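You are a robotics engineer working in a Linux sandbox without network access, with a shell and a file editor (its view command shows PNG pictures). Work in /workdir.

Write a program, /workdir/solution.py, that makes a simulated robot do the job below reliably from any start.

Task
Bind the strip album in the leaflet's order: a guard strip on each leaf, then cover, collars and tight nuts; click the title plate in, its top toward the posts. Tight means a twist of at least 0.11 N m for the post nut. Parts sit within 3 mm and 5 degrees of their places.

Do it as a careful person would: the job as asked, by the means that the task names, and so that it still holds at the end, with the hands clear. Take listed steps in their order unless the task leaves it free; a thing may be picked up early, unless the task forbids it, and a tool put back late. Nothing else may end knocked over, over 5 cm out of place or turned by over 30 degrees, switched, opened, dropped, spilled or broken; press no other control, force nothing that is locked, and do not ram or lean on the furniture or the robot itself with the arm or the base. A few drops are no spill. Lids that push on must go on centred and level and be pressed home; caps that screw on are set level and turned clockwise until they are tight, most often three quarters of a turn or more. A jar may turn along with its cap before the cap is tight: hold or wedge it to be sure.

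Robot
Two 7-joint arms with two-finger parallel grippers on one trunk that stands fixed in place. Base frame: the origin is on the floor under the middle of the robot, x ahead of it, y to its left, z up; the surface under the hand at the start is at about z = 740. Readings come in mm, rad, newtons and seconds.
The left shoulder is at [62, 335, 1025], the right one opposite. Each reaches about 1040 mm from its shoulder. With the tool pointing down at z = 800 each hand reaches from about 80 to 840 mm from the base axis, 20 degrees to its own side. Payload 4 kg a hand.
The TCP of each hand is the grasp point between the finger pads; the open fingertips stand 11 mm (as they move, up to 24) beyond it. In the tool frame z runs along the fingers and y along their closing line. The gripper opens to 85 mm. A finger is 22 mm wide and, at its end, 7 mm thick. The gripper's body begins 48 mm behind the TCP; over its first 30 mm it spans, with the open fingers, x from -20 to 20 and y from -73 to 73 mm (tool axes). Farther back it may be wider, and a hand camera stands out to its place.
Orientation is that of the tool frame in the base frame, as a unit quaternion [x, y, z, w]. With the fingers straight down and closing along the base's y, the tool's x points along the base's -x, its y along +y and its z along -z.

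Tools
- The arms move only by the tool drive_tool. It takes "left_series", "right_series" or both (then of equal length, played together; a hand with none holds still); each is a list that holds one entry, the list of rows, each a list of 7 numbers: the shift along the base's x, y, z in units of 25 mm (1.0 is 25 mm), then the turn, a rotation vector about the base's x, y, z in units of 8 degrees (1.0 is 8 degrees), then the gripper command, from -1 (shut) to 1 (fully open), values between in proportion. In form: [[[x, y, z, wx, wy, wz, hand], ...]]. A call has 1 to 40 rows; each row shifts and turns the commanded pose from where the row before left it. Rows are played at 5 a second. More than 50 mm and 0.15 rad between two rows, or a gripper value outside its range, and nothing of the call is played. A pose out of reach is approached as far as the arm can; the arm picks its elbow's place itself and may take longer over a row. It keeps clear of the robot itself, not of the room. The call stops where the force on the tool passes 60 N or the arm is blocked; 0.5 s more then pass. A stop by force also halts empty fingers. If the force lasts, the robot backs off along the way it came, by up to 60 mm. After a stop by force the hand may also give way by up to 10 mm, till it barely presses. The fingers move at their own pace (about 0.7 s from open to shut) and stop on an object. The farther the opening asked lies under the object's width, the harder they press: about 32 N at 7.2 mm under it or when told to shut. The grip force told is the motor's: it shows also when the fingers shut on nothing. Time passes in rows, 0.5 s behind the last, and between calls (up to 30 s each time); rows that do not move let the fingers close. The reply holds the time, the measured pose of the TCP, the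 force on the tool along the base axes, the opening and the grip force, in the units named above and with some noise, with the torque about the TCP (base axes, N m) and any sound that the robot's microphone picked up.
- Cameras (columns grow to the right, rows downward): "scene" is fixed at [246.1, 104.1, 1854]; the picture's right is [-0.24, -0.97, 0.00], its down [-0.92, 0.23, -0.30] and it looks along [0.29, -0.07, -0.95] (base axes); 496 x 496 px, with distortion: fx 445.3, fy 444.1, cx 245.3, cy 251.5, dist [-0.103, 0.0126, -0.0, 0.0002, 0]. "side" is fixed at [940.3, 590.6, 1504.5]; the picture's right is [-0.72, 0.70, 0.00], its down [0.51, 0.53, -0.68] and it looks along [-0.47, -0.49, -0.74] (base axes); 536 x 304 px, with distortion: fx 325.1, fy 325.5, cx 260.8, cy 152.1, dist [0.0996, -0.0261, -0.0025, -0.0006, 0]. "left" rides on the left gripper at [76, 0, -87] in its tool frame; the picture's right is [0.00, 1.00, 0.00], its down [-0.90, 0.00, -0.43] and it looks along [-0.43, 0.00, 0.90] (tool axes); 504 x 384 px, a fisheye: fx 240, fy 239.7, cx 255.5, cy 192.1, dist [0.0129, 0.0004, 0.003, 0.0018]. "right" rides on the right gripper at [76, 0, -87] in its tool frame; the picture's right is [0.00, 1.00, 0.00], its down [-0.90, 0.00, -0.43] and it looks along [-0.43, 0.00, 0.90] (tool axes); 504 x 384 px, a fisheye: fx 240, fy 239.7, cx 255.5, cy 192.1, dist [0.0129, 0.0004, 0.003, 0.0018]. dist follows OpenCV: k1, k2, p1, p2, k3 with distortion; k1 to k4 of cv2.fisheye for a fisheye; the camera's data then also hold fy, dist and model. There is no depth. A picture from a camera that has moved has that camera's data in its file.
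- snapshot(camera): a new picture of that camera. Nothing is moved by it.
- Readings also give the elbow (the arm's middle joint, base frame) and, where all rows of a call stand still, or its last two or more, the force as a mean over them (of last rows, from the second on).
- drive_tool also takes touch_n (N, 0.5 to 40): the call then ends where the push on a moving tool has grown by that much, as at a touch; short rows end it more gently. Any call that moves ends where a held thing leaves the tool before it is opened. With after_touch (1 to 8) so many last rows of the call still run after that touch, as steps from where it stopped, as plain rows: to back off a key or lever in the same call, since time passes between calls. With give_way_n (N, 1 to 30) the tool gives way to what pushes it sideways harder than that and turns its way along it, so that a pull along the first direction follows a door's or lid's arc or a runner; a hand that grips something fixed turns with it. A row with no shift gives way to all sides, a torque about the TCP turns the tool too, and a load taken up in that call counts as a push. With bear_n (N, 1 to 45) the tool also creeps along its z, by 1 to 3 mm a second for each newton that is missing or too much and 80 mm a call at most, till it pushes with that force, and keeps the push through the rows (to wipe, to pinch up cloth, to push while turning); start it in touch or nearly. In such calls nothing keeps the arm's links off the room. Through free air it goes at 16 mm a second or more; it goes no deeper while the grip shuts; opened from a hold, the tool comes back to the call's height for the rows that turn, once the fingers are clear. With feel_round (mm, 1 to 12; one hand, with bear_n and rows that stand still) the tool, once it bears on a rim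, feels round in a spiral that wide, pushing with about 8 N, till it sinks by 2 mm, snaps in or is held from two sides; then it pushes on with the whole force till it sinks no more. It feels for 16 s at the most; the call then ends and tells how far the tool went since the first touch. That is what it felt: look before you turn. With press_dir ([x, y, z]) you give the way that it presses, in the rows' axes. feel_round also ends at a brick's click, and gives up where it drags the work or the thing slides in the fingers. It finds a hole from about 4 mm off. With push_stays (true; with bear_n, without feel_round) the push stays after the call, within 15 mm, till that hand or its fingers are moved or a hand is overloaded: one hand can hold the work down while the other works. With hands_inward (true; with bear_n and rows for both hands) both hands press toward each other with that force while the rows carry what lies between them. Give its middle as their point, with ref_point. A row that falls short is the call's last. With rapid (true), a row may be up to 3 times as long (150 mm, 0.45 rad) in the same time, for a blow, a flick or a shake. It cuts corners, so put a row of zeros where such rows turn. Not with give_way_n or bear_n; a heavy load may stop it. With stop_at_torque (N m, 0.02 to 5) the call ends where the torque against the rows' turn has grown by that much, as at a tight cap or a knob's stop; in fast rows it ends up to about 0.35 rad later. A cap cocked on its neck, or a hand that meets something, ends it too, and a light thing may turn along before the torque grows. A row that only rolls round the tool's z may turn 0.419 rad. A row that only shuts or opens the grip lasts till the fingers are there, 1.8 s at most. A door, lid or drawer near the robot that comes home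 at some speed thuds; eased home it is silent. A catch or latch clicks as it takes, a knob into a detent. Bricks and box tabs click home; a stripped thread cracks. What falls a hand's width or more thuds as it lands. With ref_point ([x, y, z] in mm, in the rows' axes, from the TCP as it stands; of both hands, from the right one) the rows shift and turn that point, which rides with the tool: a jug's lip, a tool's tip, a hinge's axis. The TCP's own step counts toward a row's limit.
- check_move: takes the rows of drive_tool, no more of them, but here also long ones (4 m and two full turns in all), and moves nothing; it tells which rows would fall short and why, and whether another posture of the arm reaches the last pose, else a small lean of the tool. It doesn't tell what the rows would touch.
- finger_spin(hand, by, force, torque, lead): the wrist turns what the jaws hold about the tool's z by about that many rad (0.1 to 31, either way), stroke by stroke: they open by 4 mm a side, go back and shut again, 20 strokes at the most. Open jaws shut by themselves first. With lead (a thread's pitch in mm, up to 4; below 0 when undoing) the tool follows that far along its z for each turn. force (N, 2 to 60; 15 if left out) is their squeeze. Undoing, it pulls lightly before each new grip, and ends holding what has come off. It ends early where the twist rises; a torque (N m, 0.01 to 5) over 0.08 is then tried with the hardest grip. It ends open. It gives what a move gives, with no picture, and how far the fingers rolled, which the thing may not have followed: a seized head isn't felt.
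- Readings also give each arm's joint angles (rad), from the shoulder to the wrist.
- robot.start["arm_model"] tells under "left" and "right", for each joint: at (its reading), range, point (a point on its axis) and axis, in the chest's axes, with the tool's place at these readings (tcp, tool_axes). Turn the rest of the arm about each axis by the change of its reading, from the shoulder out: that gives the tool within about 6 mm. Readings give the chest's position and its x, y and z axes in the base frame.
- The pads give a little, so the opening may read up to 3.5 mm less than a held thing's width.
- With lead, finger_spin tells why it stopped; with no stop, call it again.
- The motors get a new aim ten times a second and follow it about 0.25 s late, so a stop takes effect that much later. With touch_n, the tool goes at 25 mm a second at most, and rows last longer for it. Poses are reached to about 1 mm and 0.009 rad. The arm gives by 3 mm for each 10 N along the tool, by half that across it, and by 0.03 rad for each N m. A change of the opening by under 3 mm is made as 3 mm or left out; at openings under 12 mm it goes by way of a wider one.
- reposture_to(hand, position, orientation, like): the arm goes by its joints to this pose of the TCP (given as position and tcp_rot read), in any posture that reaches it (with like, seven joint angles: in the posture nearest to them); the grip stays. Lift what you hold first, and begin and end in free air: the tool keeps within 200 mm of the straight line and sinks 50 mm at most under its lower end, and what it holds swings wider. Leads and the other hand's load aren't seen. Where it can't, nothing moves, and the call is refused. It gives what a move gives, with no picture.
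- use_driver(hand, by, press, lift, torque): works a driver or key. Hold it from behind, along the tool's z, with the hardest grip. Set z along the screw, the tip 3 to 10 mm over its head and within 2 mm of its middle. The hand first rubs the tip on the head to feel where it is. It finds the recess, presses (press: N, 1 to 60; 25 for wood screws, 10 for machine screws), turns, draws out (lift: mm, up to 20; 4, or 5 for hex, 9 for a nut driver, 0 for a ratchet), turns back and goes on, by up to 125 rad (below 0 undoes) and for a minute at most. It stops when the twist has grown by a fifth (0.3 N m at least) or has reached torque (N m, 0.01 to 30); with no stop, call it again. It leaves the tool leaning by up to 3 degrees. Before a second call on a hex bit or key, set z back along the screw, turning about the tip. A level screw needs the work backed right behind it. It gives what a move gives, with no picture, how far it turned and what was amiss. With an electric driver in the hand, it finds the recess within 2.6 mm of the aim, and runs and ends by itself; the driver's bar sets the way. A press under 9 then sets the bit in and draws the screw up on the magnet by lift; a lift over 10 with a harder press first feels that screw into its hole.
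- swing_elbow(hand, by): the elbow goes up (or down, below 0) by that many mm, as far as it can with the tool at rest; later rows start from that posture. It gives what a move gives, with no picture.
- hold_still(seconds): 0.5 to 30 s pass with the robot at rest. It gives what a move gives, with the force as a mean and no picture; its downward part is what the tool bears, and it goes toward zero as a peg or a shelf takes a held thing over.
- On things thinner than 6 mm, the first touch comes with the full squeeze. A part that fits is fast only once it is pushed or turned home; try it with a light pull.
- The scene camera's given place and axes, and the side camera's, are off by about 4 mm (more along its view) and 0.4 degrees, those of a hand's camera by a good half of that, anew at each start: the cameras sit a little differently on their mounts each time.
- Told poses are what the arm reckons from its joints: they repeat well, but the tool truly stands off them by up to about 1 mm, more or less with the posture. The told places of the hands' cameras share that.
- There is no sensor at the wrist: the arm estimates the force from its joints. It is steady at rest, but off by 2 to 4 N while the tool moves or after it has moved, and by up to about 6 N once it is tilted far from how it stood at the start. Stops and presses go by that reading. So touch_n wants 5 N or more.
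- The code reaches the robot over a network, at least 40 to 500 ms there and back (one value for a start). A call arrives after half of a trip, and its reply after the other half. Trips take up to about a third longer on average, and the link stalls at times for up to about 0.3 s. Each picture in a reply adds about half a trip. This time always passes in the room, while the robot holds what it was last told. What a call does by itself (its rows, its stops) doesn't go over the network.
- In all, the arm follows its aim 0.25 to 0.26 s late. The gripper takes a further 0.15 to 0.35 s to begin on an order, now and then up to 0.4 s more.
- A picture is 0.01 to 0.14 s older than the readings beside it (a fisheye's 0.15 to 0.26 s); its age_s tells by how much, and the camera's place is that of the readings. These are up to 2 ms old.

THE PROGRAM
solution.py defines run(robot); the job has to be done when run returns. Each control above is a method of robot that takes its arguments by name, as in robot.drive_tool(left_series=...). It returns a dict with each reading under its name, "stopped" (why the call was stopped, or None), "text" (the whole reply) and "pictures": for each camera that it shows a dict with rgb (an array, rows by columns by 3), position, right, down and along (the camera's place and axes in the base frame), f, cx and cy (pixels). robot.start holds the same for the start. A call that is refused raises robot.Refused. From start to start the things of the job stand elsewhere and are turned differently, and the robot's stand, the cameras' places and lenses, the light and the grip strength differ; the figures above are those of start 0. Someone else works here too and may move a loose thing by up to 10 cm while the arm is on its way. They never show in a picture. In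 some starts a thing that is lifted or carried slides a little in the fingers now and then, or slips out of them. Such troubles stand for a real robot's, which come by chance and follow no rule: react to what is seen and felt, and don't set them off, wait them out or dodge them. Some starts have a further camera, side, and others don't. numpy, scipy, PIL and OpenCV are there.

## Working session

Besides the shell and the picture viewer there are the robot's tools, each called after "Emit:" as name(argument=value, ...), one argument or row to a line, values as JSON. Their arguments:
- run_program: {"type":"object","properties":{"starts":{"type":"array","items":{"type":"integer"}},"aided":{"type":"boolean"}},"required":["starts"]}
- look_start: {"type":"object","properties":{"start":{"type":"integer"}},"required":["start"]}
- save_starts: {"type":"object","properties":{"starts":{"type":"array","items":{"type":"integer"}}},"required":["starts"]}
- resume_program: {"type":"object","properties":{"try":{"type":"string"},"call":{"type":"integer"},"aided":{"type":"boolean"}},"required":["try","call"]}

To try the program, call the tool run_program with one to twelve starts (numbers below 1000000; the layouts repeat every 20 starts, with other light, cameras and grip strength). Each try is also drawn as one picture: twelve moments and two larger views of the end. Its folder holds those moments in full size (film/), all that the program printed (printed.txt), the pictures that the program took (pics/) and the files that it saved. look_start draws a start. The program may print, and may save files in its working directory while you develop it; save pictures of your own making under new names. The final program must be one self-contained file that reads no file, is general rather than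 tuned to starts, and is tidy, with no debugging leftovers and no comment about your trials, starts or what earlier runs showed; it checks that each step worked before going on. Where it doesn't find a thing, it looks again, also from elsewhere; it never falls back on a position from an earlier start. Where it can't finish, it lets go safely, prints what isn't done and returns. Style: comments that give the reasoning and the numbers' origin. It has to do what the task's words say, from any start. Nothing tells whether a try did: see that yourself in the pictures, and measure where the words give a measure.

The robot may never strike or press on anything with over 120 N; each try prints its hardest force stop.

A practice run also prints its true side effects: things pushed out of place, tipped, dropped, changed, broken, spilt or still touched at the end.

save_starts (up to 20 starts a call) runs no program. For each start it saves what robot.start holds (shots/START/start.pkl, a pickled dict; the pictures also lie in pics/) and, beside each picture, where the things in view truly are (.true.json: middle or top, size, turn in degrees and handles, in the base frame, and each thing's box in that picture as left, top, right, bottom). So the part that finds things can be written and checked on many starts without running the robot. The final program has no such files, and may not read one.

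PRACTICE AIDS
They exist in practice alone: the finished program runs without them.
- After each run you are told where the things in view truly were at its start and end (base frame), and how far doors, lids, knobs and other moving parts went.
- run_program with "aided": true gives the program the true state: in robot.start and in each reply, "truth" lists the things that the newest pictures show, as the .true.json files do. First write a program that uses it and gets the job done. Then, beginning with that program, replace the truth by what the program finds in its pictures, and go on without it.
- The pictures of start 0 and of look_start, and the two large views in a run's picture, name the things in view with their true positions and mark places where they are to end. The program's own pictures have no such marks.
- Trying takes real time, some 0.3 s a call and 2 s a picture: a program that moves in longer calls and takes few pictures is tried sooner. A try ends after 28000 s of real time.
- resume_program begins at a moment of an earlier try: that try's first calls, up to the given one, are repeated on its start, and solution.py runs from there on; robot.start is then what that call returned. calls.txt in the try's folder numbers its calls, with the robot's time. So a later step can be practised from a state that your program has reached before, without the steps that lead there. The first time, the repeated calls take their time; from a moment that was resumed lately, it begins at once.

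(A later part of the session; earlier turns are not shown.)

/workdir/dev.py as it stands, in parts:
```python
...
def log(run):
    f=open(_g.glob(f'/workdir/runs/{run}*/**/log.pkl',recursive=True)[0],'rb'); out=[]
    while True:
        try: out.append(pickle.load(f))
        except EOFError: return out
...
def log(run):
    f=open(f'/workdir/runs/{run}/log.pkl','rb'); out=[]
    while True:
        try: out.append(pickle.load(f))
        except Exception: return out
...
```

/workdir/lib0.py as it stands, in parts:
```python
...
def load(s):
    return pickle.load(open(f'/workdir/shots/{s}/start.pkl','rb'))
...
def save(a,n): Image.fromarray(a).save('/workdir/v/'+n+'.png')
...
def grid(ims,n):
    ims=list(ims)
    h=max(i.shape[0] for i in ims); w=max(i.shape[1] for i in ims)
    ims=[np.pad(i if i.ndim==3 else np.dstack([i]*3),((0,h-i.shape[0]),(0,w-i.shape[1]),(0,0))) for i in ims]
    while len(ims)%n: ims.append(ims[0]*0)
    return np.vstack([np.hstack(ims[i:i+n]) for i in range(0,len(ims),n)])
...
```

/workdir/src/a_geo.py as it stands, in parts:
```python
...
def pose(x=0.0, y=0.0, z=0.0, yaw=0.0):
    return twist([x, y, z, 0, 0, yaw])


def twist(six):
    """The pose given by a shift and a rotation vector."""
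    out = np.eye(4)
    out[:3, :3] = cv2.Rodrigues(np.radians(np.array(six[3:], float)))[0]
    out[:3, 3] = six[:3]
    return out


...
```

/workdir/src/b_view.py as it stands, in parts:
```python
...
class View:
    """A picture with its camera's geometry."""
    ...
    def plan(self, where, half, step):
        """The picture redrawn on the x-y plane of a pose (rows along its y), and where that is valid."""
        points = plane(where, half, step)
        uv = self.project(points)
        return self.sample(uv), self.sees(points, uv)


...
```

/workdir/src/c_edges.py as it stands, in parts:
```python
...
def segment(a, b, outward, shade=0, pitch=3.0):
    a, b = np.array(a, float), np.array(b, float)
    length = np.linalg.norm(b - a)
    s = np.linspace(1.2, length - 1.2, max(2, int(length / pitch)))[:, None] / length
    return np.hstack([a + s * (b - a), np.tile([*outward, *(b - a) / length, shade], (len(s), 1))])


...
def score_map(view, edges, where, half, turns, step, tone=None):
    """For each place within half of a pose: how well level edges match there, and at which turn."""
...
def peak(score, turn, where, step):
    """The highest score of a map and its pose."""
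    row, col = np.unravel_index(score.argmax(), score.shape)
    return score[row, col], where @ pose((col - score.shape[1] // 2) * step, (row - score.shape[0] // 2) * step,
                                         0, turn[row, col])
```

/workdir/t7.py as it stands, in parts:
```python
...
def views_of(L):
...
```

```bash
cd /workdir && cat x1.py x3.py x4.py x5.py
```

```text
def run(robot):
    tr=[]
    T=robot.start['truth']
    things=T if isinstance(T,list) else sum([v if isinstance(v,list) else v.get('things',[]) for v in T.values()],[])
    for t in things:
        if not any(t['name']==o['name'] and t['centre']==o['centre'] for o in tr): tr.append(t)
    def get(n,z): return [pose(t['centre'][0],t['centre'][1],z,t['yaw_deg'] if 'yaw_deg' in t else t['yaw']) for t in tr if n in t['name']]
    L,Rr=Arm(robot,'left'),Arm(robot,'right')
    board=get('board',740)[0]
    def park(a): a.move(at_height(a.aim,max(a.aim[2,3],880)),pose(330,a.side*430,900,-180))
    park(L);park(Rr)
    bare=lambda e: np.vstack([board_edges(e),post_edges(e,20)])
    for a in (L,Rr):
        V=[]
        opts=sorted([board@pose(0,0,125,y) for y in (0,90,180,270)],key=lambda t:a._state(t)[3])
        for t in opts:
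            if a.strain(t)>150: continue
            a.move(t); V.append(a.look())
        f=fit(V,bare,board,[5,5,.3,0,0,5],(6,5,4,3,2,1.5),[2,2,3,.3,.3,.3]); a.mount=a.mount@f.fix; board=f.pose
        print('cal',fmt(board),f.support,six(f.fix)); park(a)
    strips=sorted(get('strip',750),key=lambda t:t[0,3])
    seq=[]
    for i,c in enumerate('yellow blue red green orange purple'.split()):
        seq.append((c,get(c,750)[0],leaf_edges,56,pose(0,0,8+6*i),8+6*i,6))
        seq.append(('strip',strips[i],strip_edges,15,pose(0,20,10+6*i),14+6*i,4))
    seq.append(('cover',get('cover',750)[0],cover_edges,58,pose(0,0,44),44,7))
    cur=None
    for name,T,model,w,seat,top,th in seq:
        a=L if T[1,3]>0 else Rr
        if cur is not None and cur is not a: park(cur)
        cur=a
        flip=min((0,180),key=lambda y:a.strain(board@pose(yaw=y)))
        grasp=pose(0,0,reach(w)-1.5,flip)
        a.move(at_height(a.aim,max(860,a.aim[2,3])),at_height(T@grasp,860),at_height(T@grasp,815),gap=85)
        v=a.look(); s,T=match(v,model,th,T,12,range(-6,7,2))[0]; f=fit([v],model,T,[4,4,.5,.3,.3,4]); T=f.pose
        print(R.n,name,'seen',round(s,2),fmt(T),round(f.support,2))
        a.move(at_height(T@grasp,795),gap=w+13,rest=3)
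        a.move(T@grasp,step=12)
        a.jaws(w-8); print('gap',a.gap,a.force)
        held=inv(a.pose)@T
        z=813-held[2,3]
        over=at_height(board@seat@inv(held),z)
        hov=min((at_height(board@pose(0,y,0)@inv(held),z) for y in (-85,105)),key=lambda t:t[0,3])
        a.move(at_height(a.aim,z+4),step=25,rest=0); a.move(at_height(hov,z+4),step=30)
        v=a.look(); H=v.hand
        f=fit([v],model,H@held,[1.5,1,1,1.5,2,1]); print(R.n,'held',six(inv(held)@inv(H)@f.pose),round(f.support,2),f.count); held=inv(H)@f.pose
        v.blockers=[(f.pose,(150,w,th))]
        mod=lambda e: np.vstack([(lambda b:b[(facing(b,e)>0)|(top<9)])(board_edges(e)),post_edges(e,top+2)])
        f=fit([v],mod,board,[3,3,.2,0,0,3]); print('board',six(inv(board)@f.pose),round(f.support,2),f.count); board=f.pose
        tgt=lambda h: at_height(board@seat,740+h)@inv(held)
        a.move(tgt(77),tgt(69.5),step=20)
        print('over',six(inv(tgt(69.5))@a.pose),a.force)
        v=a.look(); H=v.hand; f=fit([v],model,H@held,[1.5,1,1,1.5,2,1]); print(R.n,'held',six(inv(held)@inv(H)@f.pose),round(f.support,2))
        a.move(tgt(61),step=2,rest=2); print('in',six(inv(tgt(61))@a.pose),a.force)
        v=a.look(); H=v.hand; f=fit([v],model,H@held,[1.5,1,1,1.5,2,1]); print(R.n,'held',six(inv(held)@inv(H)@f.pose),round(f.support,2))
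        end=at_height(tgt(0),740+top+reach(w)+1.5)
        a.move(end,step=5,touch_n=8); print('down',six(inv(end)@a.pose),a.force,a.stopped)
        a.jaws(w+12); print(a.text[-200:].replace('\n',' | '))
        a.move(at_height(a.aim,850),step=25); a.jaws(85)
        v=a.look(); f=fit([v],model,board@seat,[2,2,2,2,2,2]); print(R.n,'seated',six(inv(board@seat)@f.pose),round(f.support,2))
    park(cur)


def run(robot):
    tr=[]
    T=robot.start['truth']
    things=T if isinstance(T,list) else sum([v if isinstance(v,list) else v.get('things',[]) for v in T.values()],[])
    for t in things:
        if not any(t['name']==o['name'] and t['centre']==o['centre'] for o in tr): tr.append(t)
    def get(n,z): return [pose(t['centre'][0],t['centre'][1],z,t['yaw_deg'] if 'yaw_deg' in t else t['yaw']) for t in tr if n in t['name']]
    L,Rr=Arm(robot,'left'),Arm(robot,'right')
    board=get('board',740)[0]
    def park(a): a.move(at_height(a.aim,max(a.aim[2,3],880)),pose(330,a.side*430,900,-180))
    park(L);park(Rr)
    bare=lambda e: np.vstack([board_edges(e),post_edges(e,20)])
    for a in (L,Rr):
        V=[]
        opts=sorted([board@pose(0,0,125,y) for y in (0,90,180,270)],key=lambda t:a._state(t)[3])
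        for t in opts:
            if a.strain(t)>150: continue
            a.move(t); V.append(a.look())
        f=fit(V,bare,board,[5,5,.3,0,0,5],(6,5,4,3,2,1.5),[2,2,3,.3,.3,.3]); a.mount=a.mount@f.fix; board=f.pose
        print('cal',fmt(board),f.support,six(f.fix)); park(a)
    strips=sorted(get('strip',750),key=lambda t:t[0,3])
    seq=[]
    for i,c in enumerate('yellow blue red green orange purple'.split()):
        seq.append((c,get(c,750)[0],leaf_edges,56,pose(0,0,8+6*i),8+6*i,6))
        seq.append(('strip',strips[i],strip_edges,15,pose(0,20,10+6*i),14+6*i,4))
    seq.append(('cover',get('cover',750)[0],cover_edges,58,pose(0,0,44),44,7))
    cur=None
    for name,T,model,w,seat,top,th in seq:
        a=L if T[1,3]>0 else Rr
        if cur is not None and cur is not a: park(cur)
        cur=a
        flip=min((0,180),key=lambda y:a.strain(board@pose(yaw=y)))
        grasp=pose(0,0,reach(w)-1.5,flip)
        a.move(at_height(a.aim,max(860,a.aim[2,3])),at_height(T@grasp,860),at_height(T@grasp,815),gap=85)
        v=a.look(); s,T=match(v,model,th,T,12,range(-6,7,2))[0]; f=fit([v],model,T,[4,4,.5,.3,.3,4]); T=f.pose
        print(R.n,name,'seen',round(s,2),fmt(T),round(f.support,2))
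        a.move(at_height(T@grasp,795),gap=w+13,rest=3)
        a.move(T@grasp,step=12)
        a.jaws(w-8); print('gap',a.gap,a.force)
        held=inv(a.pose)@T
        z=813-held[2,3]
        over=at_height(board@seat@inv(held),z)
        hov=min((at_height(board@pose(0,y,0)@inv(held),z) for y in (-85,105)),key=lambda t:t[0,3])
        a.move(at_height(a.aim,z+4),step=25,rest=0); a.move(at_height(hov,z+4),step=30)
        v=a.look(); H=v.hand
        f=fit([v],model,H@held,[1.5,1,1,1.5,2,1]); print(R.n,'held',six(inv(held)@inv(H)@f.pose),round(f.support,2),f.count); held=inv(H)@f.pose
        v.blockers=[(f.pose,(150,w,th))]
        mod=lambda e: np.vstack([(lambda b:b[(facing(b,e)>0)|(top<9)])(board_edges(e)),post_edges(e,top+2)])
        f=fit([v],mod,board,[3,3,.2,0,0,3]); print('board',six(inv(board)@f.pose),round(f.support,2),f.count); board=f.pose
        tgt=lambda h: at_height(board@seat,740+h)@inv(held)
        a.move(tgt(77),tgt(69.5),step=20)
        print('over',six(inv(tgt(69.5))@a.pose),a.force)
        v=a.look(); H=v.hand; f=fit([v],model,H@held,[1.5,1,1,1.5,2,1]); print(R.n,'held',six(inv(held)@inv(H)@f.pose),round(f.support,2))
        a.move(tgt(61),step=2,rest=2); print('in',six(inv(tgt(61))@a.pose),a.force)
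        v=a.look(); H=v.hand; f=fit([v],model,H@held,[1.5,1,1,1.5,2,1]); print(R.n,'held',six(inv(held)@inv(H)@f.pose),round(f.support,2))
        end=at_height(tgt(0),740+top+reach(w)+1.5)
        a.move(end,step=5,touch_n=8); print('down',six(inv(end)@a.pose),a.force,a.stopped)
        a.jaws(w+12); print(a.text[-200:].replace('\n',' | '))
        a.move(at_height(a.aim,850),step=25); a.jaws(85)
        v=a.look(); f=fit([v],model,board@seat,[2,2,2,2,2,2]); print(R.n,'seated',six(inv(board@seat)@f.pose),round(f.support,2))
    park(cur)
    print('=====')
    a=Rr
    def say(t): print(R.n,t,fmt(a.pose),a.force,R.last['right_ft_torque'],'gap',a.gap,R.last['right_gripper_force'],extra(a.text))
    def album(v):
        nonlocal board
        f=fit([v],cover_edges,board@pose(z=44),[3,3,.5,0,0,3]); c=f.pose
        g=fit([v],lambda e:post_edges(e,52),c@pose(z=-44),[.6,.6,.3,0,0,.3],(2,1.5,1.5)); print(R.n,'cover',fmt(c),round(f.support,2),'posts',six(inv(c@pose(z=-44))@g.pose),round(g.support,2),g.count)
        board=g.pose; return c
    T=pose(626,-352.3,750,-92.8); grasp=pose(0,0,reach(20)+4.8)
    a.move(at_height(T,860),at_height(T,800),gap=34); a.move(T@grasp,step=10); a.jaws(0); say('plate grip')
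    held=inv(a.pose)@T
    a.move(at_height(a.aim,850),at_height(board@pose(0,-60),850),at_height(board@pose(0,-60),835))
    v=a.look(); f=fit([v.brass()],plate_edges,v.hand@held,[1.5,.5,.5,.5,1,1]); print('held',six(inv(held)@inv(v.hand)@f.pose),f.support); held=inv(v.hand)@f.pose
    v.blockers=[(f.pose,(58,20,9))]; c=album(v)
    tgt=lambda h:c@pose(0,-9,7+h)@inv(held)
    a.move(tgt(16),tgt(3),step=15); say('over'); print(six(inv(tgt(3))@a.pose)); a.look()
    a.move(tgt(-10),step=1,touch_n=6); say('touch'); print(six(inv(tgt(0))@a.pose)); a.look()
    for i in range(9):
        r=robot.drive_tool(right_series=[[[0,0,-1/25,0,0,0,-1],[0]*6+[-1],[0]*6+[-1]]]); a.read(r); say('push'); 
    a.aim=a.aim@pose(z=-9); a.look()
    a.move(at_height(a.aim,a.pose[2,3]),touch_n=30); a.jaws(34); a.move(at_height(a.aim,835)); a.jaws(85); v=a.look(); c=album(v)
    f=fit([v.brass()],plate_edges,c@pose(0,-9,3),[2,2,2,0,0,2]); print('plate',six(inv(c)@f.pose),f.support)
    a.jaws(0); a.move(c@pose(0,-9,24.5+16),step=10); a.move(c@pose(0,-9,24.5),step=1,touch_n=6); say('feel'); print(six(inv(c)@a.pose))
    a.move(c@pose(0,-9,20),step=1,touch_n=25); say('press'); a.move(at_height(a.aim,850),gap=40)
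    for T,px in ((pose(408.6,-2.8,740,-180),50),(pose(428,-293,740,-180),-50)):
        a.move(at_height(T,850),at_height(T,790),gap=40); v=a.look(); f=fit([v],collar_edges,T,[3,3,0,0,0,0]); T=f.pose; print('collar',fmt(T),f.support)
        a.move(T@pose(z=24.3+1.2),step=10); a.jaws(0); say('grip'); held=inv(a.pose)@T
        P=board@pose(px,20,0,-90)
        a.move(at_height(a.aim,850),at_height(P@pose(30,0),850)); v=a.look(); f=fit([v],collar_edges,v.hand@held,[1.5,.5,.2,0,0,0]); print('held',six(inv(held)@inv(v.hand)@f.pose),f.support); held=inv(v.hand)@f.pose
        v.blockers=[(f.pose,(18,18,6))]; album(v); P=board@pose(px,20,0,-90)
        tgt=lambda h:P@pose(z=h)@inv(held)
        a.move(tgt(76),tgt(69),step=10); print(six(inv(tgt(69))@a.pose)); a.look()
        a.move(tgt(52),step=1.5,touch_n=6); say('down'); print(six(inv(tgt(51))@a.pose)); a.jaws(28); a.move(at_height(a.aim,850)); a.jaws(85); album(a.look())
    T=pose(496.5,43,740,-180)
    a.move(at_height(T,850),at_height(T,790),gap=40); v=a.look(); f=fit([v.brass()],nut_edges,T,[3,3,0,0,0,0]); T=f.pose; print('nut',fmt(T),f.support)
    a.move(T@pose(z=24.2+1.5),step=10); a.jaws(0); say('grip'); held=inv(a.pose)@T
    P=board@pose(50,20,0,-90)
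    a.move(at_height(a.aim,850),at_height(P@pose(30,0),850)); v=a.look(); f=fit([v.brass()],nut_edges,v.hand@held,[1.5,.5,.2,0,0,0]); print('held',six(inv(held)@inv(v.hand)@f.pose),f.support); held=inv(v.hand)@f.pose
    v.blockers=[(f.pose,(22,22,10))]; album(v); P=board@pose(50,20,0,-90)
    tgt=lambda h:P@pose(z=h)@inv(held)
    a.move(tgt(76),tgt(69),step=10); print(six(inv(tgt(69))@a.pose)); a.look()
    a.move(tgt(55),step=1,touch_n=6); say('down'); print(six(inv(tgt(57))@a.pose)); a.look()
    for i in range(4):
        a.read(robot.finger_spin(hand='right',by=12,force=15,torque=.16,lead=.8)); say('spin'); album(a.look())
        if 'twist' in a.text or 'tight' in a.text: break


def run(robot):
    tr=[]
    T=robot.start['truth']
    things=T if isinstance(T,list) else sum([v if isinstance(v,list) else v.get('things',[]) for v in T.values()],[])
    for t in things:
        if not any(t['name']==o['name'] and t['centre']==o['centre'] for o in tr): tr.append(t)
    def get(n,z): return [pose(t['centre'][0],t['centre'][1],z,t['yaw_deg'] if 'yaw_deg' in t else t['yaw']) for t in tr if n in t['name']]
    L,Rr=Arm(robot,'left'),Arm(robot,'right')
    board=get('board',740)[0]
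    def park(a): a.move(at_height(a.aim,max(a.aim[2,3],880)),pose(330,a.side*430,900,-180))
    park(L);park(Rr)
    bare=lambda e: np.vstack([board_edges(e),post_edges(e,20)])
    for a in (Rr,):
        V=[]
        opts=sorted([board@pose(0,0,125,y) for y in (0,90,180,270)],key=lambda t:a._state(t)[3])
        for t in opts:
            if a.strain(t)>150: continue
            a.move(t); V.append(a.look())
        f=fit(V,bare,board,[5,5,.3,0,0,5],(6,5,4,3,2,1.5),[2,2,3,.3,.3,.3]); a.mount=a.mount@f.fix; board=f.pose
        print('cal',fmt(board),f.support,six(f.fix))

    print('=====')
    def say(t):
        tt=[(o['name'][:9],o['centre'],o['yaw'],o['tilt'],o['foot_top_z']) for o in R.last['truth'] if 'board' in o['name'] or ('nut' in o['name'] and o['centre'][2]>760)]
        print(R.n,t,fmt(a.pose),a.force,R.last['right_ft_torque'],'gap',a.gap,R.last['right_gripper_force'],extra(a.text)[:70],R.last['clock'],tt)
    T=pose(496.5,43,740,-180)
    a.move(at_height(T,865),at_height(T,790),gap=40); v=a.look(); f=fit([v.brass()],nut_edges,T,[3,3,0,0,0,0]); T=f.pose; print('nut',fmt(T),f.support)
    a.move(T@pose(z=24.2+1.5),step=10); a.jaws(0); say('grip'); held=pose(z=740-a.pose[2,3])
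    P=board@pose(50,20); P=pose(*P[:3,3],a.easy_yaw(P)+138)
    tgt=lambda h:P@pose(z=h)@inv(held)
    a.move(at_height(a.aim,850),tgt(85),tgt(69))
    a.move(tgt(55),step=1,touch_n=6); say('down'); print(six(inv(tgt(57))@a.pose))
    def rows(r,**kw): a.read(robot.drive_tool(right_series=[[[0.,0.,dz/25,0.,0.,w/8,g/42.5-1] for dz,w,g in r]],**kw))
    G=17.5
    for k in range(14):
        if k: rows([(2.4,0,G),(0,0,30)]+[(0,23,30)]*12+[(0,0,G)]); say('back')
        rows([(-3,0,G),(0,-23,G)]); say(' t')
        for n in ((1,2,2,2,2,2) if k in(1,) or k>6 else (11,)):
            rows([(0,-23,G)]*n); say(' t')
            b=[o for o in R.last['truth'] if 'board' in o['name']]
            if b and abs(b[0]['yaw']+83)>12: break
        b=[o for o in R.last['truth'] if 'board' in o['name']]
        if b and abs(b[0]['yaw']+83)>12: break
    a.look()

    rows([(0,0,0)]); say('hard')
    rows([(-3,0,0)]*4); say('press')
    for i in range(14): rows([(0,-3,0),(0,0,0)]); say(' t')
    a.look()


def run(robot):
    tr=[]
    def note(T):
        for t in T:
            if not any(t['name']==o['name'] and np.allclose(t['centre'],o['centre'],atol=3) for o in tr): tr.append(t)
    note(robot.start['truth'])
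    def get(n,z): return [pose(t['centre'][0],t['centre'][1],z,t['yaw']) for t in tr if n in t['name']]
    L,Rr=Arm(robot,'left'),Arm(robot,'right')
    def look(a): v=a.look(); note(R.last['truth']); return v
    def park(a): a.move(at_height(a.aim,max(a.aim[2,3],880)),pose(330,a.side*430,900,-180))
    Rr.move(pose(430,-430,960,-90)); look(Rr)
    y=90 if L.wrist<0 else -90
    for yy in (400,230,60): L.move(pose(430,yy,960,y)); look(L)
    board=get('board',740)[-1]
    def cal(a):
        for t in sorted([board@pose(0,0,125,y) for y in (0,90,180,270)],key=lambda t:a._state(t)[3]*-np.sign(a.wrist)):
            if a.strain(t)<140: a.move(t); look(a)
    def close(a,T,z):
        T=min((T@pose(yaw=y) for y in (0,180)),key=lambda t:abs(a._state(t)[3]-a.easy_yaw(t)-a.wrist)+1000*(a.strain(t)>140))
        a.move(at_height(a.aim,860),at_height(T,860),at_height(T,z)); look(a)
    cal(L)
    for n in ('blue','purple','green','guard strip'): close(L,get(n,750)[0],815)
    for T in get('post collar',740)+get('post nut',740):
        if T[1,3]>0: close(L,pose(*T[:3,3],yaw_of(L.aim)),800)
    park(L)
    for yy in (-260,-90): Rr.move(pose(430,yy,960,-90)); look(Rr)
    cal(Rr)
    for n in ('orange album','red album','yellow album','album cover'): close(Rr,get(n,750)[0],815)
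    C=get('album cover',750)[0]; P=C@pose(0,-85)
    close(Rr,P,800); Rr.move(at_height(Rr.aim@pose(50,0),780)); look(Rr)
    for T in get('post collar',740)+get('post nut',740):
        if T[1,3]<=0: close(Rr,pose(*T[:3,3],yaw_of(Rr.aim)),800)
    park(Rr)
    for c in ('scene','side'):
        if c in robot.start['pictures']: robot.snapshot(camera=c); note(R.last['truth'])
    print([six(inv(C)@p) for p in get('title plate',750)],len(get('post nut',0)))
```

```bash
cd /workdir && cat lib0.py t6.py t7.py t8.py t12.py t13.py; ls runs; cat shots/0/*scene*.true.json 2>/dev/null | head -c 1500; ls shots/0 shots/0/*
```

```text
import pickle, json, numpy as np, cv2
from PIL import Image
def load(s):
    return pickle.load(open(f'/workdir/shots/{s}/start.pkl','rb'))
def truth(s):
    out=[]
    import glob
    for f in glob.glob(f'/workdir/shots/{s}/pics/*.true.json'):
        for t in json.load(open(f))['things']:
            if not any(t['name']==o['name'] and t['centre']==o['centre'] for o in out): out.append(t)
    return out
def up(a,k=2): return cv2.resize(a,None,fx=k,fy=k,interpolation=cv2.INTER_CUBIC)
def save(a,n): Image.fromarray(a).save('/workdir/v/'+n+'.png')
import glob,os
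def pic(run,n):
    f=glob.glob(f'/workdir/runs/{run}*/pics/{n:03d}_*.png')[0]
    d=json.load(open(f[:-4]+'.json')); d={k:(np.array(v) if isinstance(v,list) else v) for k,v in d.items()}
    d['rgb']=np.array(Image.open(f).convert('RGB')); return d
def grid(ims,n):
    ims=list(ims)
    h=max(i.shape[0] for i in ims); w=max(i.shape[1] for i in ims)
    ims=[np.pad(i if i.ndim==3 else np.dstack([i]*3),((0,h-i.shape[0]),(0,w-i.shape[1]),(0,0))) for i in ims]
    while len(ims)%n: ims.append(ims[0]*0)
    return np.vstack([np.hstack(ims[i:i+n]) for i in range(0,len(ims),n)])
def axes(p):
    M=np.array([p['right'],p['down'],p['along']],float); u,_,vt=np.linalg.svd(M); return u@vt
def project(p,P):
    c=(np.asarray(P,float)-p['position'])@axes(p).T; k=p['dist']
    if p['model']=='fisheye':
        r=np.hypot(c[...,0],c[...,1])+1e-9; t=np.arctan2(r,c[...,2]); t2=t*t
        s=t*(1+t2*(k[0]+t2*(k[1]+t2*(k[2]+t2*k[3]))))/r
        x=c[...,0]*s; y=c[...,1]*s
    else:
        a=c[...,0]/c[...,2]; b=c[...,1]/c[...,2]; r2=a*a+b*b; s=1+r2*(k[0]+r2*(k[1]+r2*k[4]))
        x=a*s+2*k[2]*a*b+k[3]*(r2+2*a*a); y=b*s+k[2]*(r2+2*b*b)+2*k[3]*a*b
    return np.stack([x*p['f']+p['cx'],y*p['fy']+p['cy']],-1)
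def ray(p,uv):
    uv=np.asarray(uv,float); x=(uv[...,0]-p['cx'])/p['f']; y=(uv[...,1]-p['cy'])/p['fy']; k=p['dist']
    d=np.hypot(x,y)+1e-9; t=d.copy()
    for _ in range(10):
        t2=t*t; t=d/(1+t2*(k[0]+t2*(k[1]+t2*(k[2]+t2*k[3]))))
    return np.stack([x/d*np.sin(t),y/d*np.sin(t),np.cos(t)],-1)@axes(p)
def onz(p,uv,z):
    r=ray(p,uv); return p['position']+r*((z-p['position'][2])/r[...,2])[...,None]
def rect(p,c,yaw,z,w,h,res=.2,gridmm=0):
    a=np.radians(yaw); X=np.array([np.cos(a),np.sin(a),0]); Y=np.array([-np.sin(a),np.cos(a),0])
    u,v=np.meshgrid(np.arange(-w/2,w/2+1e-6,res),np.arange(h/2,-h/2-1e-6,-res))
    P=np.array([c[0],c[1],z])+u[...,None]*X+v[...,None]*Y
    m=project(p,P).astype(np.float32)
    im=cv2.remap(p['rgb'],m[...,0],m[...,1],cv2.INTER_CUBIC)
    if gridmm:
        g=(np.abs(u/gridmm-np.round(u/gridmm))<res/gridmm/2)&(np.abs(v/gridmm-np.round(v/gridmm))<res/gridmm*2.5)|(np.abs(v/gridmm-np.round(v/gridmm))<res/gridmm/2)&(np.abs(u/gridmm-np.round(u/gridmm))<res/gridmm*2.5)
        im[g]=(0,255,255)
    return im
from dev import *
P=pickle.load(open('plates2.pkl','rb'))
B=(-23.0,-17.7,-11.9,-9.2,-4.2,-2.7,1.4,6.2,11.5,14.3,18.8,23.0)
def templ(font,th):
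    out=np.zeros((28,184),np.float32)
    for ch,a,b in zip('COIL STRIPS',B,B[1:]):
        if ch==' ': continue
        ink=cv2.putText(np.zeros((120,120),np.uint8),ch,(10,100),font,3,255,th)
        x,y,w,h=cv2.boundingRect(ink); a,b=round(4*(a+23)),round(4*(b+23))
        out[3:-3,a:b]=cv2.resize(ink[y:y+h,x:x+w],(b-a,22),interpolation=cv2.INTER_AREA)
    return cv2.GaussianBlur(out,(0,0),1.2)
def strokes():
    out=np.zeros((28,192),np.float32)
    S=[(x,-2,x,2) for x in (-22,-16.6,-13,-10.6,-7.7,3.7,7.6,10,12.8,15.7)]+[(-7.7,-2.2,-5,-2.2),(-2,1,.6,-1),(2,2.2,5.5,2.2),(17.8,.5,17.8,2),(19.6,1,22.2,-1)]
    for x0,y0,x1,y1 in S: cv2.line(out,(round(4*x0+96),round(14-4*y0)),(round(4*x1+96),round(14-4*y1)),1,3)
    return cv2.GaussianBlur(out,(0,0),1.2)
def score(ims,T,n=4):
    w=T.shape[1]//n; e=ims[0].shape[1]-T.shape[1]
    return np.mean([np.max([cv2.matchTemplate(np.ascontiguousarray(a[:,k*w:(k+1)*w+e]),T[:,k*w:(k+1)*w].copy(),cv2.TM_CCOEFF_NORMED) for a in ims],0) for k in range(n)],0).max()
def hp(a): return cv2.GaussianBlur(a,(0,0),1)-cv2.GaussianBlur(a,(0,0),sigmaX=6,sigmaY=1)
R=[]
for s,i,rgb,br in P:
    ims=[hp(br),hp(-rgb[...,1]),hp(rgb[...,1])]
    o=[[score(ims,hp(T)),score([a[::-1,::-1] for a in ims],hp(T))] for T in (templ(3,8),strokes())]
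    R.append(o)
R=np.array(R)
for k in range(2):
  for j in range(3): print(k,j,R[j::3,k,0].round(2),(R[j::3,k,0]-R[j::3,k,1]).round(2))
from dev import *
import time,sys
TR=pickle.load(open('TR.pkl','rb'))
def views_of(L):
    V=[]
    r=L[0][2]
    for c in r['pictures']:
        v=View(lpic(L,0,c))
        if c in('left','right'): v.ride(qpose(r[c+'_position'],r[c+'_tcp_rot'])@DOWN,mount0(L,c),85)
        if c!='side': V.append(v)
    for i in snaps(L):
        c=L[i][1]['camera']
        if c=='scene': V.append(View(lpic(L,i)))
        elif c!='side':
            v=lview(L,i,mount0(L,c))
            if v.hand[2,3]>950: V.append(v)
    return V
K={'slab':(rectangle(73,-28.5,28.5,4),750,range(0,180,4),None,8,50),
   'strip':(rectangle(72,-7.5,7.5,4),750,range(0,180,4),white,6,30),
   'plate':(rectangle(29,-10,10,7),750,range(0,180,10),brass,1,30),
   'collar':(ring(0,0,4,9.5,0,24),740,[0],black,2,20),
   'nut':(ring(0,0,6,11,0,24),740,[0],brass,2,20)}
ST=2.5
if __name__=='__main__':
  for s in (0,1,2,3,4,5,6,7,8,9,15):
    L=log(f'012_start{s}'); V=views_of(L); t0=time.time(); M={}
    for k,(e,z,turns,tone,n,sep) in K.items():
        M[k]=[score_map(v,e,pose(560,0,z),(340,540),turns,ST,tone) for v in V]
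    pickle.dump(({k:[(a.astype(np.float16),b.astype(np.uint8)) for a,b in m] for k,m in M.items()},[v.hand is not None for v in V]),open(f'/tmp/M{s}.pkl','wb'))
    print(s,len(V),time.time()-t0)
from t7 import *
ims=[]; COL={}
NUTS=pickle.load(open('NUT.pkl','rb')); OUT={}
for s in (0,1,2,3,4,5,6,7,8,9,15):
    L=log(f'012_start{s}'); V=views_of(L); t0=time.time()
    sc,F,_=sight(V,segment((0,-212,1),(0,212,1),(-1,0,0)),np.arange(-36,37,1.5),paper,pose(720,0,740),(220,240),1,step=4)[0]
    taken=[(F@pose(145),(300,430,250))]; OUT[s]={'leaflet':F}
    line=str(s)
    def go(k,n):
        global line
        step = 4.0 if k.width > 50 else 2.5
        f=sight(V,k.contour,k.turns(90,step),k.tone,pose(570,0,740+k.base),(330,510),n+3,taken,step)
        f=[(sc-max(0,np.linalg.norm(colour_of(k,see)-k.colour)-.1),sc,P,colour_of(k,see)) for sc,P,see in f]; f.sort(key=lambda x:-x[0])
        line+=f' |{k.name[:3]} '
        for j,(m,sc,P,col) in enumerate(f[:n+1]):
            near=[t['name'] for t in TR[s]+[{'name':'nut','centre':p} for p in NUTS[s]] if np.hypot(*(P[:2,3]-t['centre'][:2]))<(20 if t['name']=='nut' else 13)]
            c=[t for t in TR[s] if 'album cover' in t['name']][0]
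            if apart(P,pose(*c['centre'][:2],750,c['yaw'])@pose(0,-84))<13: near=['plate']
            nm=near[0].replace('album ','').replace('post ','') if near else '??'
            if j>=n-2: line+=f'{nm[:2]}{int(sc*100)}/{int(m*100)} '
            if j<n: COL.setdefault(nm,[]).append(col)
        OUT[s][k.name]=[x[2] for x in f[:n]]
        return [(x[2],k.size) for x in f[:n] if x[0]>.6]
    for k in LEAVES: taken+=go(k,1)
    for k,n in ((BOARD,2),(STRIP,6),(PLATE,1),(COLLAR,2),(NUT,2)): taken+=go(k,n)
    print(line,round(time.time()-t0))
pickle.dump(OUT,open('found.pkl','wb'))
for k,f in COL.items():
    f=np.array(f); print(k,len(f),f.mean(0).round(2),f.min(0).round(2),f.max(0).round(2))
from t7 import *
import time
rng=np.random.default_rng(0); MT={}
def measure(view,k,guess,sigma,flips=(0,180),v2=None):
    sc,P=peak(*score_map(view,k.contour,guess,(24,24),k.turns(10,1.5),1.5,k.tone),guess,1.5)
    return sc,[fit([v2 or view],k.edges,P@pose(yaw=y),sigma,(5,4,3,2,1.5)) for y in flips]
bare=lambda e: np.vstack([board_edges(e),post_edges(e,20)])
BOARD.edges=bare
for s in (0,1,2,3,4,5,6,7,8,9,15):
    L=log(f'012_start{s}')
    def T(n,z): return [pose(*t['centre'][:2],z,t['yaw']) for t in TR[s] if n in t['name']]
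    B=T('back board',740)[0]; line=''
    for h in ('left','right'):
        m=mount0(L,h); I=[i for i in snaps(L) if L[i][1]['camera']==h]
        V=[v for v in (lview(L,i,m) for i in I) if abs(v.hand[2,3]-865)<2]
        sc,fs=measure(V[0],BOARD,B@pose(*rng.uniform(-10,10,2),0,5),[5,5,2,0,0,5])
        f=fit(V,bare,at_height(fs[0].pose,740),[5,5,.3,0,0,5],(6,5,4,3,2,1.5),[2,2,3,.3,.3,.3]); m=m@f.fix; MT[s,h]=m
        line+=f'\n{s} {h} n{len(V)} sc{sc:.2f} {fs[0].support:.2f}/{fs[1].support:.2f} cal {f.support:.2f} {untwist(inv(B)@f.pose)[[0,1,2,5]].round(1)} fix {untwist(f.fix).round(1)}'
        for i in I:
            v=lview(L,i,m)
            if v.hand[2,3]>820: continue
            for k,n in [(k,k.name.split()[0]+' album') for k in LEAVES]+[(STRIP,'guard strip'),(COVER,'album cover'),(COLLAR,'post collar')]:
                for P in T(n,740+k.base):
                    if apart(P,v.hand)<3:
                        sc,fs=measure(v,k,P@pose(*rng.uniform(-10,10,2),0,5),[4,4,5,4,4,4] if not k.round else [3,3,0,0,0,0])
                        d=untwist(inv(P)@fs[0].pose)
                        line+=f' | {k.name[:3]} {sc:.2f} {fs[0].support:.2f}/{fs[1].support:.2f} z{d[2]:.1f} t{d[3]:.1f},{d[4]:.1f}'
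    print(line[1:])
pickle.dump(MT,open('MT.pkl','wb'))
from t7 import *
for run in ('009_start13','010_start13'):
    L=log(run); print({(n,str(r.get('stopped')),str(r.get('heard'))) for n,k,r in L})
a=np.array([r['left_ft_torque']+r['left_force'] for n,k,r in L[250:] if 'left_force' in r]); print(a.mean(0).round(2),a.std(0).round(3))
OUT=pickle.load(open('found.pkl','rb')); ims=[]
for s in (3,5,9,4):
    L=log(f'012_start{s}'); V=views_of(L); F=OUT[s]['leaflet']
    res=[]
    for H in range(270,320,6):
      for lean in (20,25,30,35,40):
        mod=lambda e: rectangle(210,0,H,0)
        G=F@pose(yaw=-90)@twist([0,0,0,90-lean,0,0])
        vs=[v for v in V if v.hand is not None and v.sees(apply(G,mod(0)[:,:3])).mean()>.4]
        f=fit(vs,mod,G,[15,5,3,5,1,1],(12,9,6,4,3,2)); res.append((round(f.support,2),H,round(90-tilt_of(f.pose),1),untwist(inv(G)@f.pose)[:3].round(),f.pose))
    res.sort(key=lambda r:-r[0]); print(s,[r[:4] for r in res[:3]]); H=res[0][1]
    ims.append(draw(vs[-1],[(lambda e: rectangle(210,0,H,0),res[0][4])],2))
save(grid(ims,2),'a')
002_start0
003_start13
004_start13
005_start13
006_start13
007_start13
008_start13
009_start13
010_start13
011_start13
011_start33
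011_start53
012_start0
012_start1
012_start12
012_start15
012_start2
012_start3
012_start4
012_start5
012_start6
012_start7
012_start8
012_start9
shots/0/start.pkl

shots/0:
pics
start.pkl

shots/0/pics:
000_left.json
000_left.png
000_left.true.json
000_right.json
000_right.png
000_right.true.json
000_scene.json
000_scene.png
000_scene.true.json
000_side.json
000_side.png
000_side.true.json
```

View /workdir/start0/pics/000_side.png

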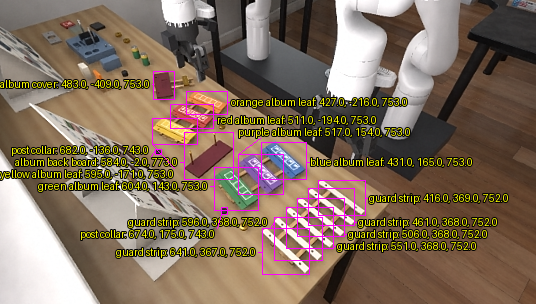

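```bash
cd /workdir && cat > t14.py <<'E'
from t7 import *
OUT=pickle.load(open('found.pkl','rb')); ims=[]
for s in (0,1,2,3,4,5,6,7,8,9,15):
    L=log(f'012_start{s}'); V=views_of(L); F=OUT[s]['leaflet']
    G=F@pose(yaw=-90)@twist([0,0,0,90-35,0,0])@pose(0,150)
    vs=[v for v in V if v.hand is not None]
    v=max(vs,key=lambda v:v.plan(G,(230,170),5)[1].mean()/np.linalg.norm(v.pose[:3,3]-G[:3,3])**.5)
    im,ok=v.plan(G,(235,175),1.0); ims.append(im[::-1].astype(np.uint8))
save(grid(ims,4),'a')
E
python t14.py
```

```text
(no output)
```

View /workdir/v/a.png

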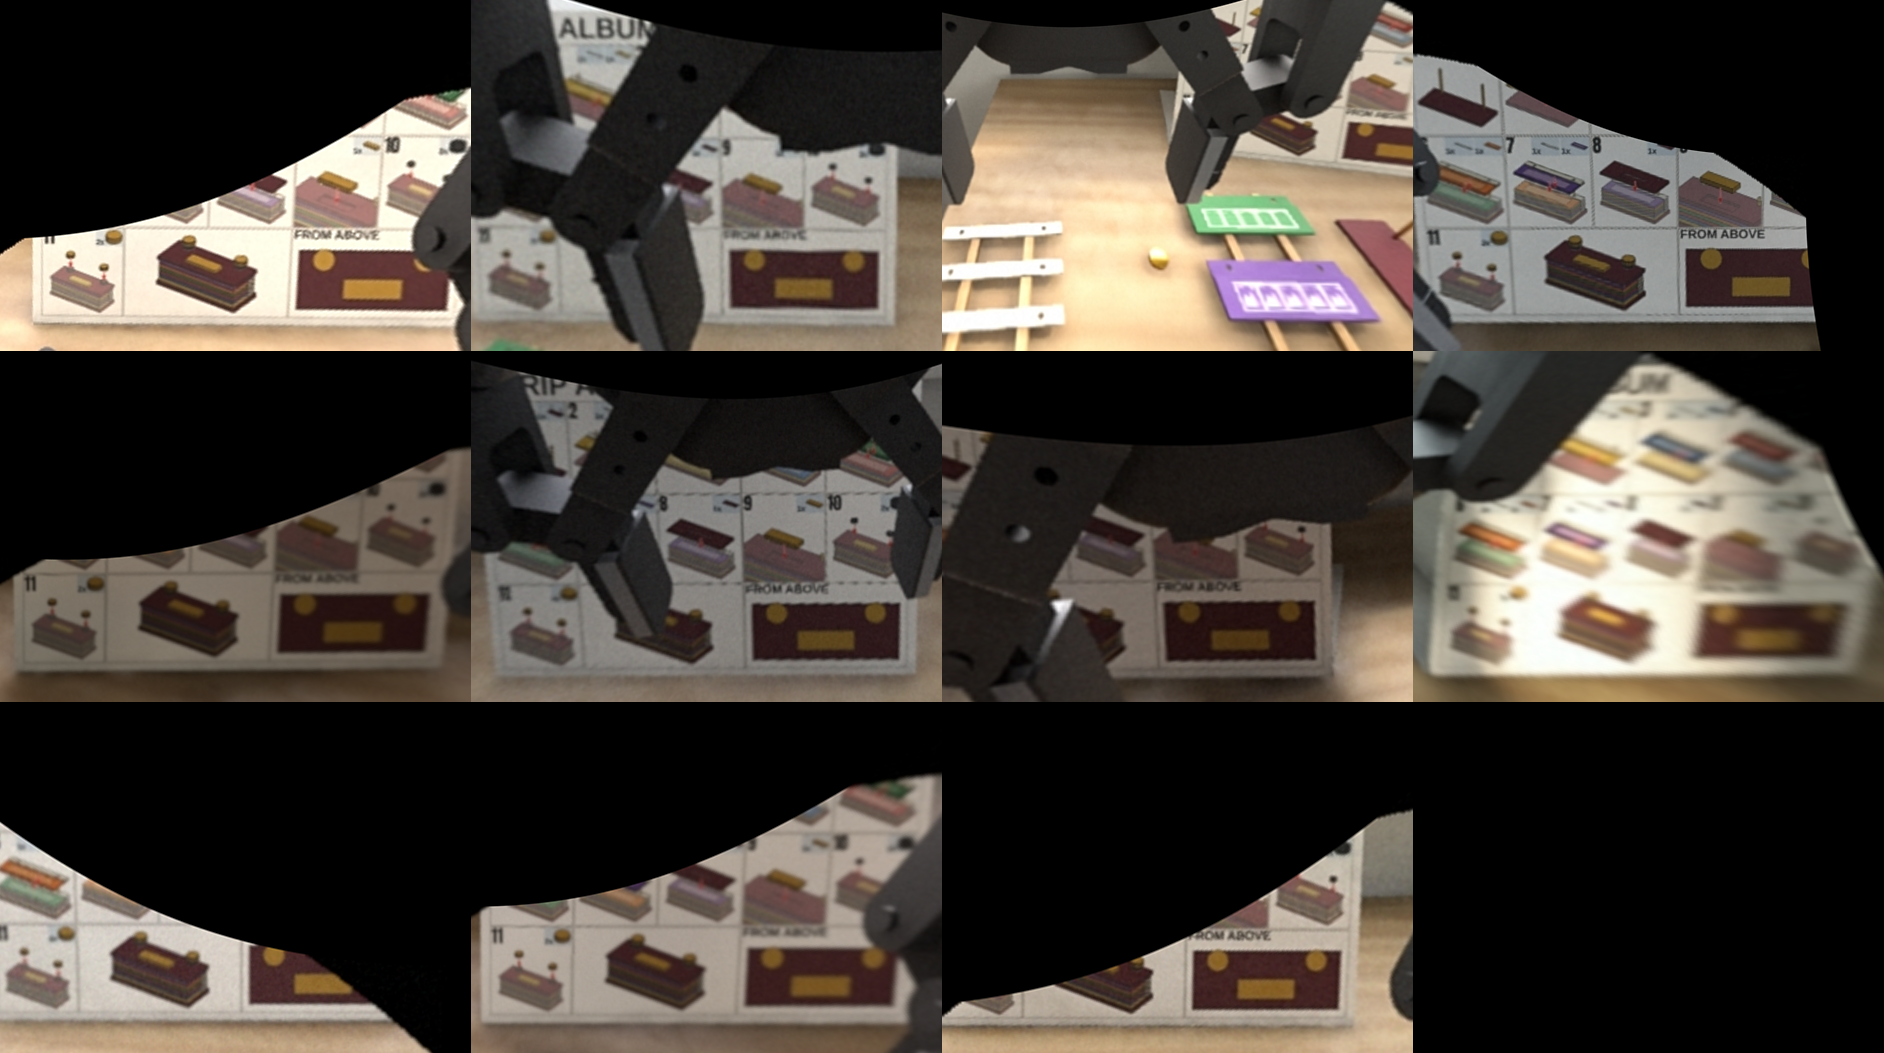

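```bash
cd /workdir && cat > t14.py <<'E'
from t7 import *
ims=[]
for s in range(20):
    d=load(s); v=View(d['pictures']['scene'])
    W=pose(720,0,740)
    sc,F=peak(*score_map(v,segment((0,-212,1),(0,212,1),(-1,0,0)),W,(220,240),np.arange(-36,37,1.5),4,paper),W,4)
    G=F@pose(yaw=-90)@twist([0,0,0,90-35,0,0])@pose(0,150)
    im,ok=v.plan(G,(235,175),1.25); ims.append(im[::-1].astype(np.uint8))
save(grid(ims,5),'a')
E
python t14.py
```

```text
(no output)
```

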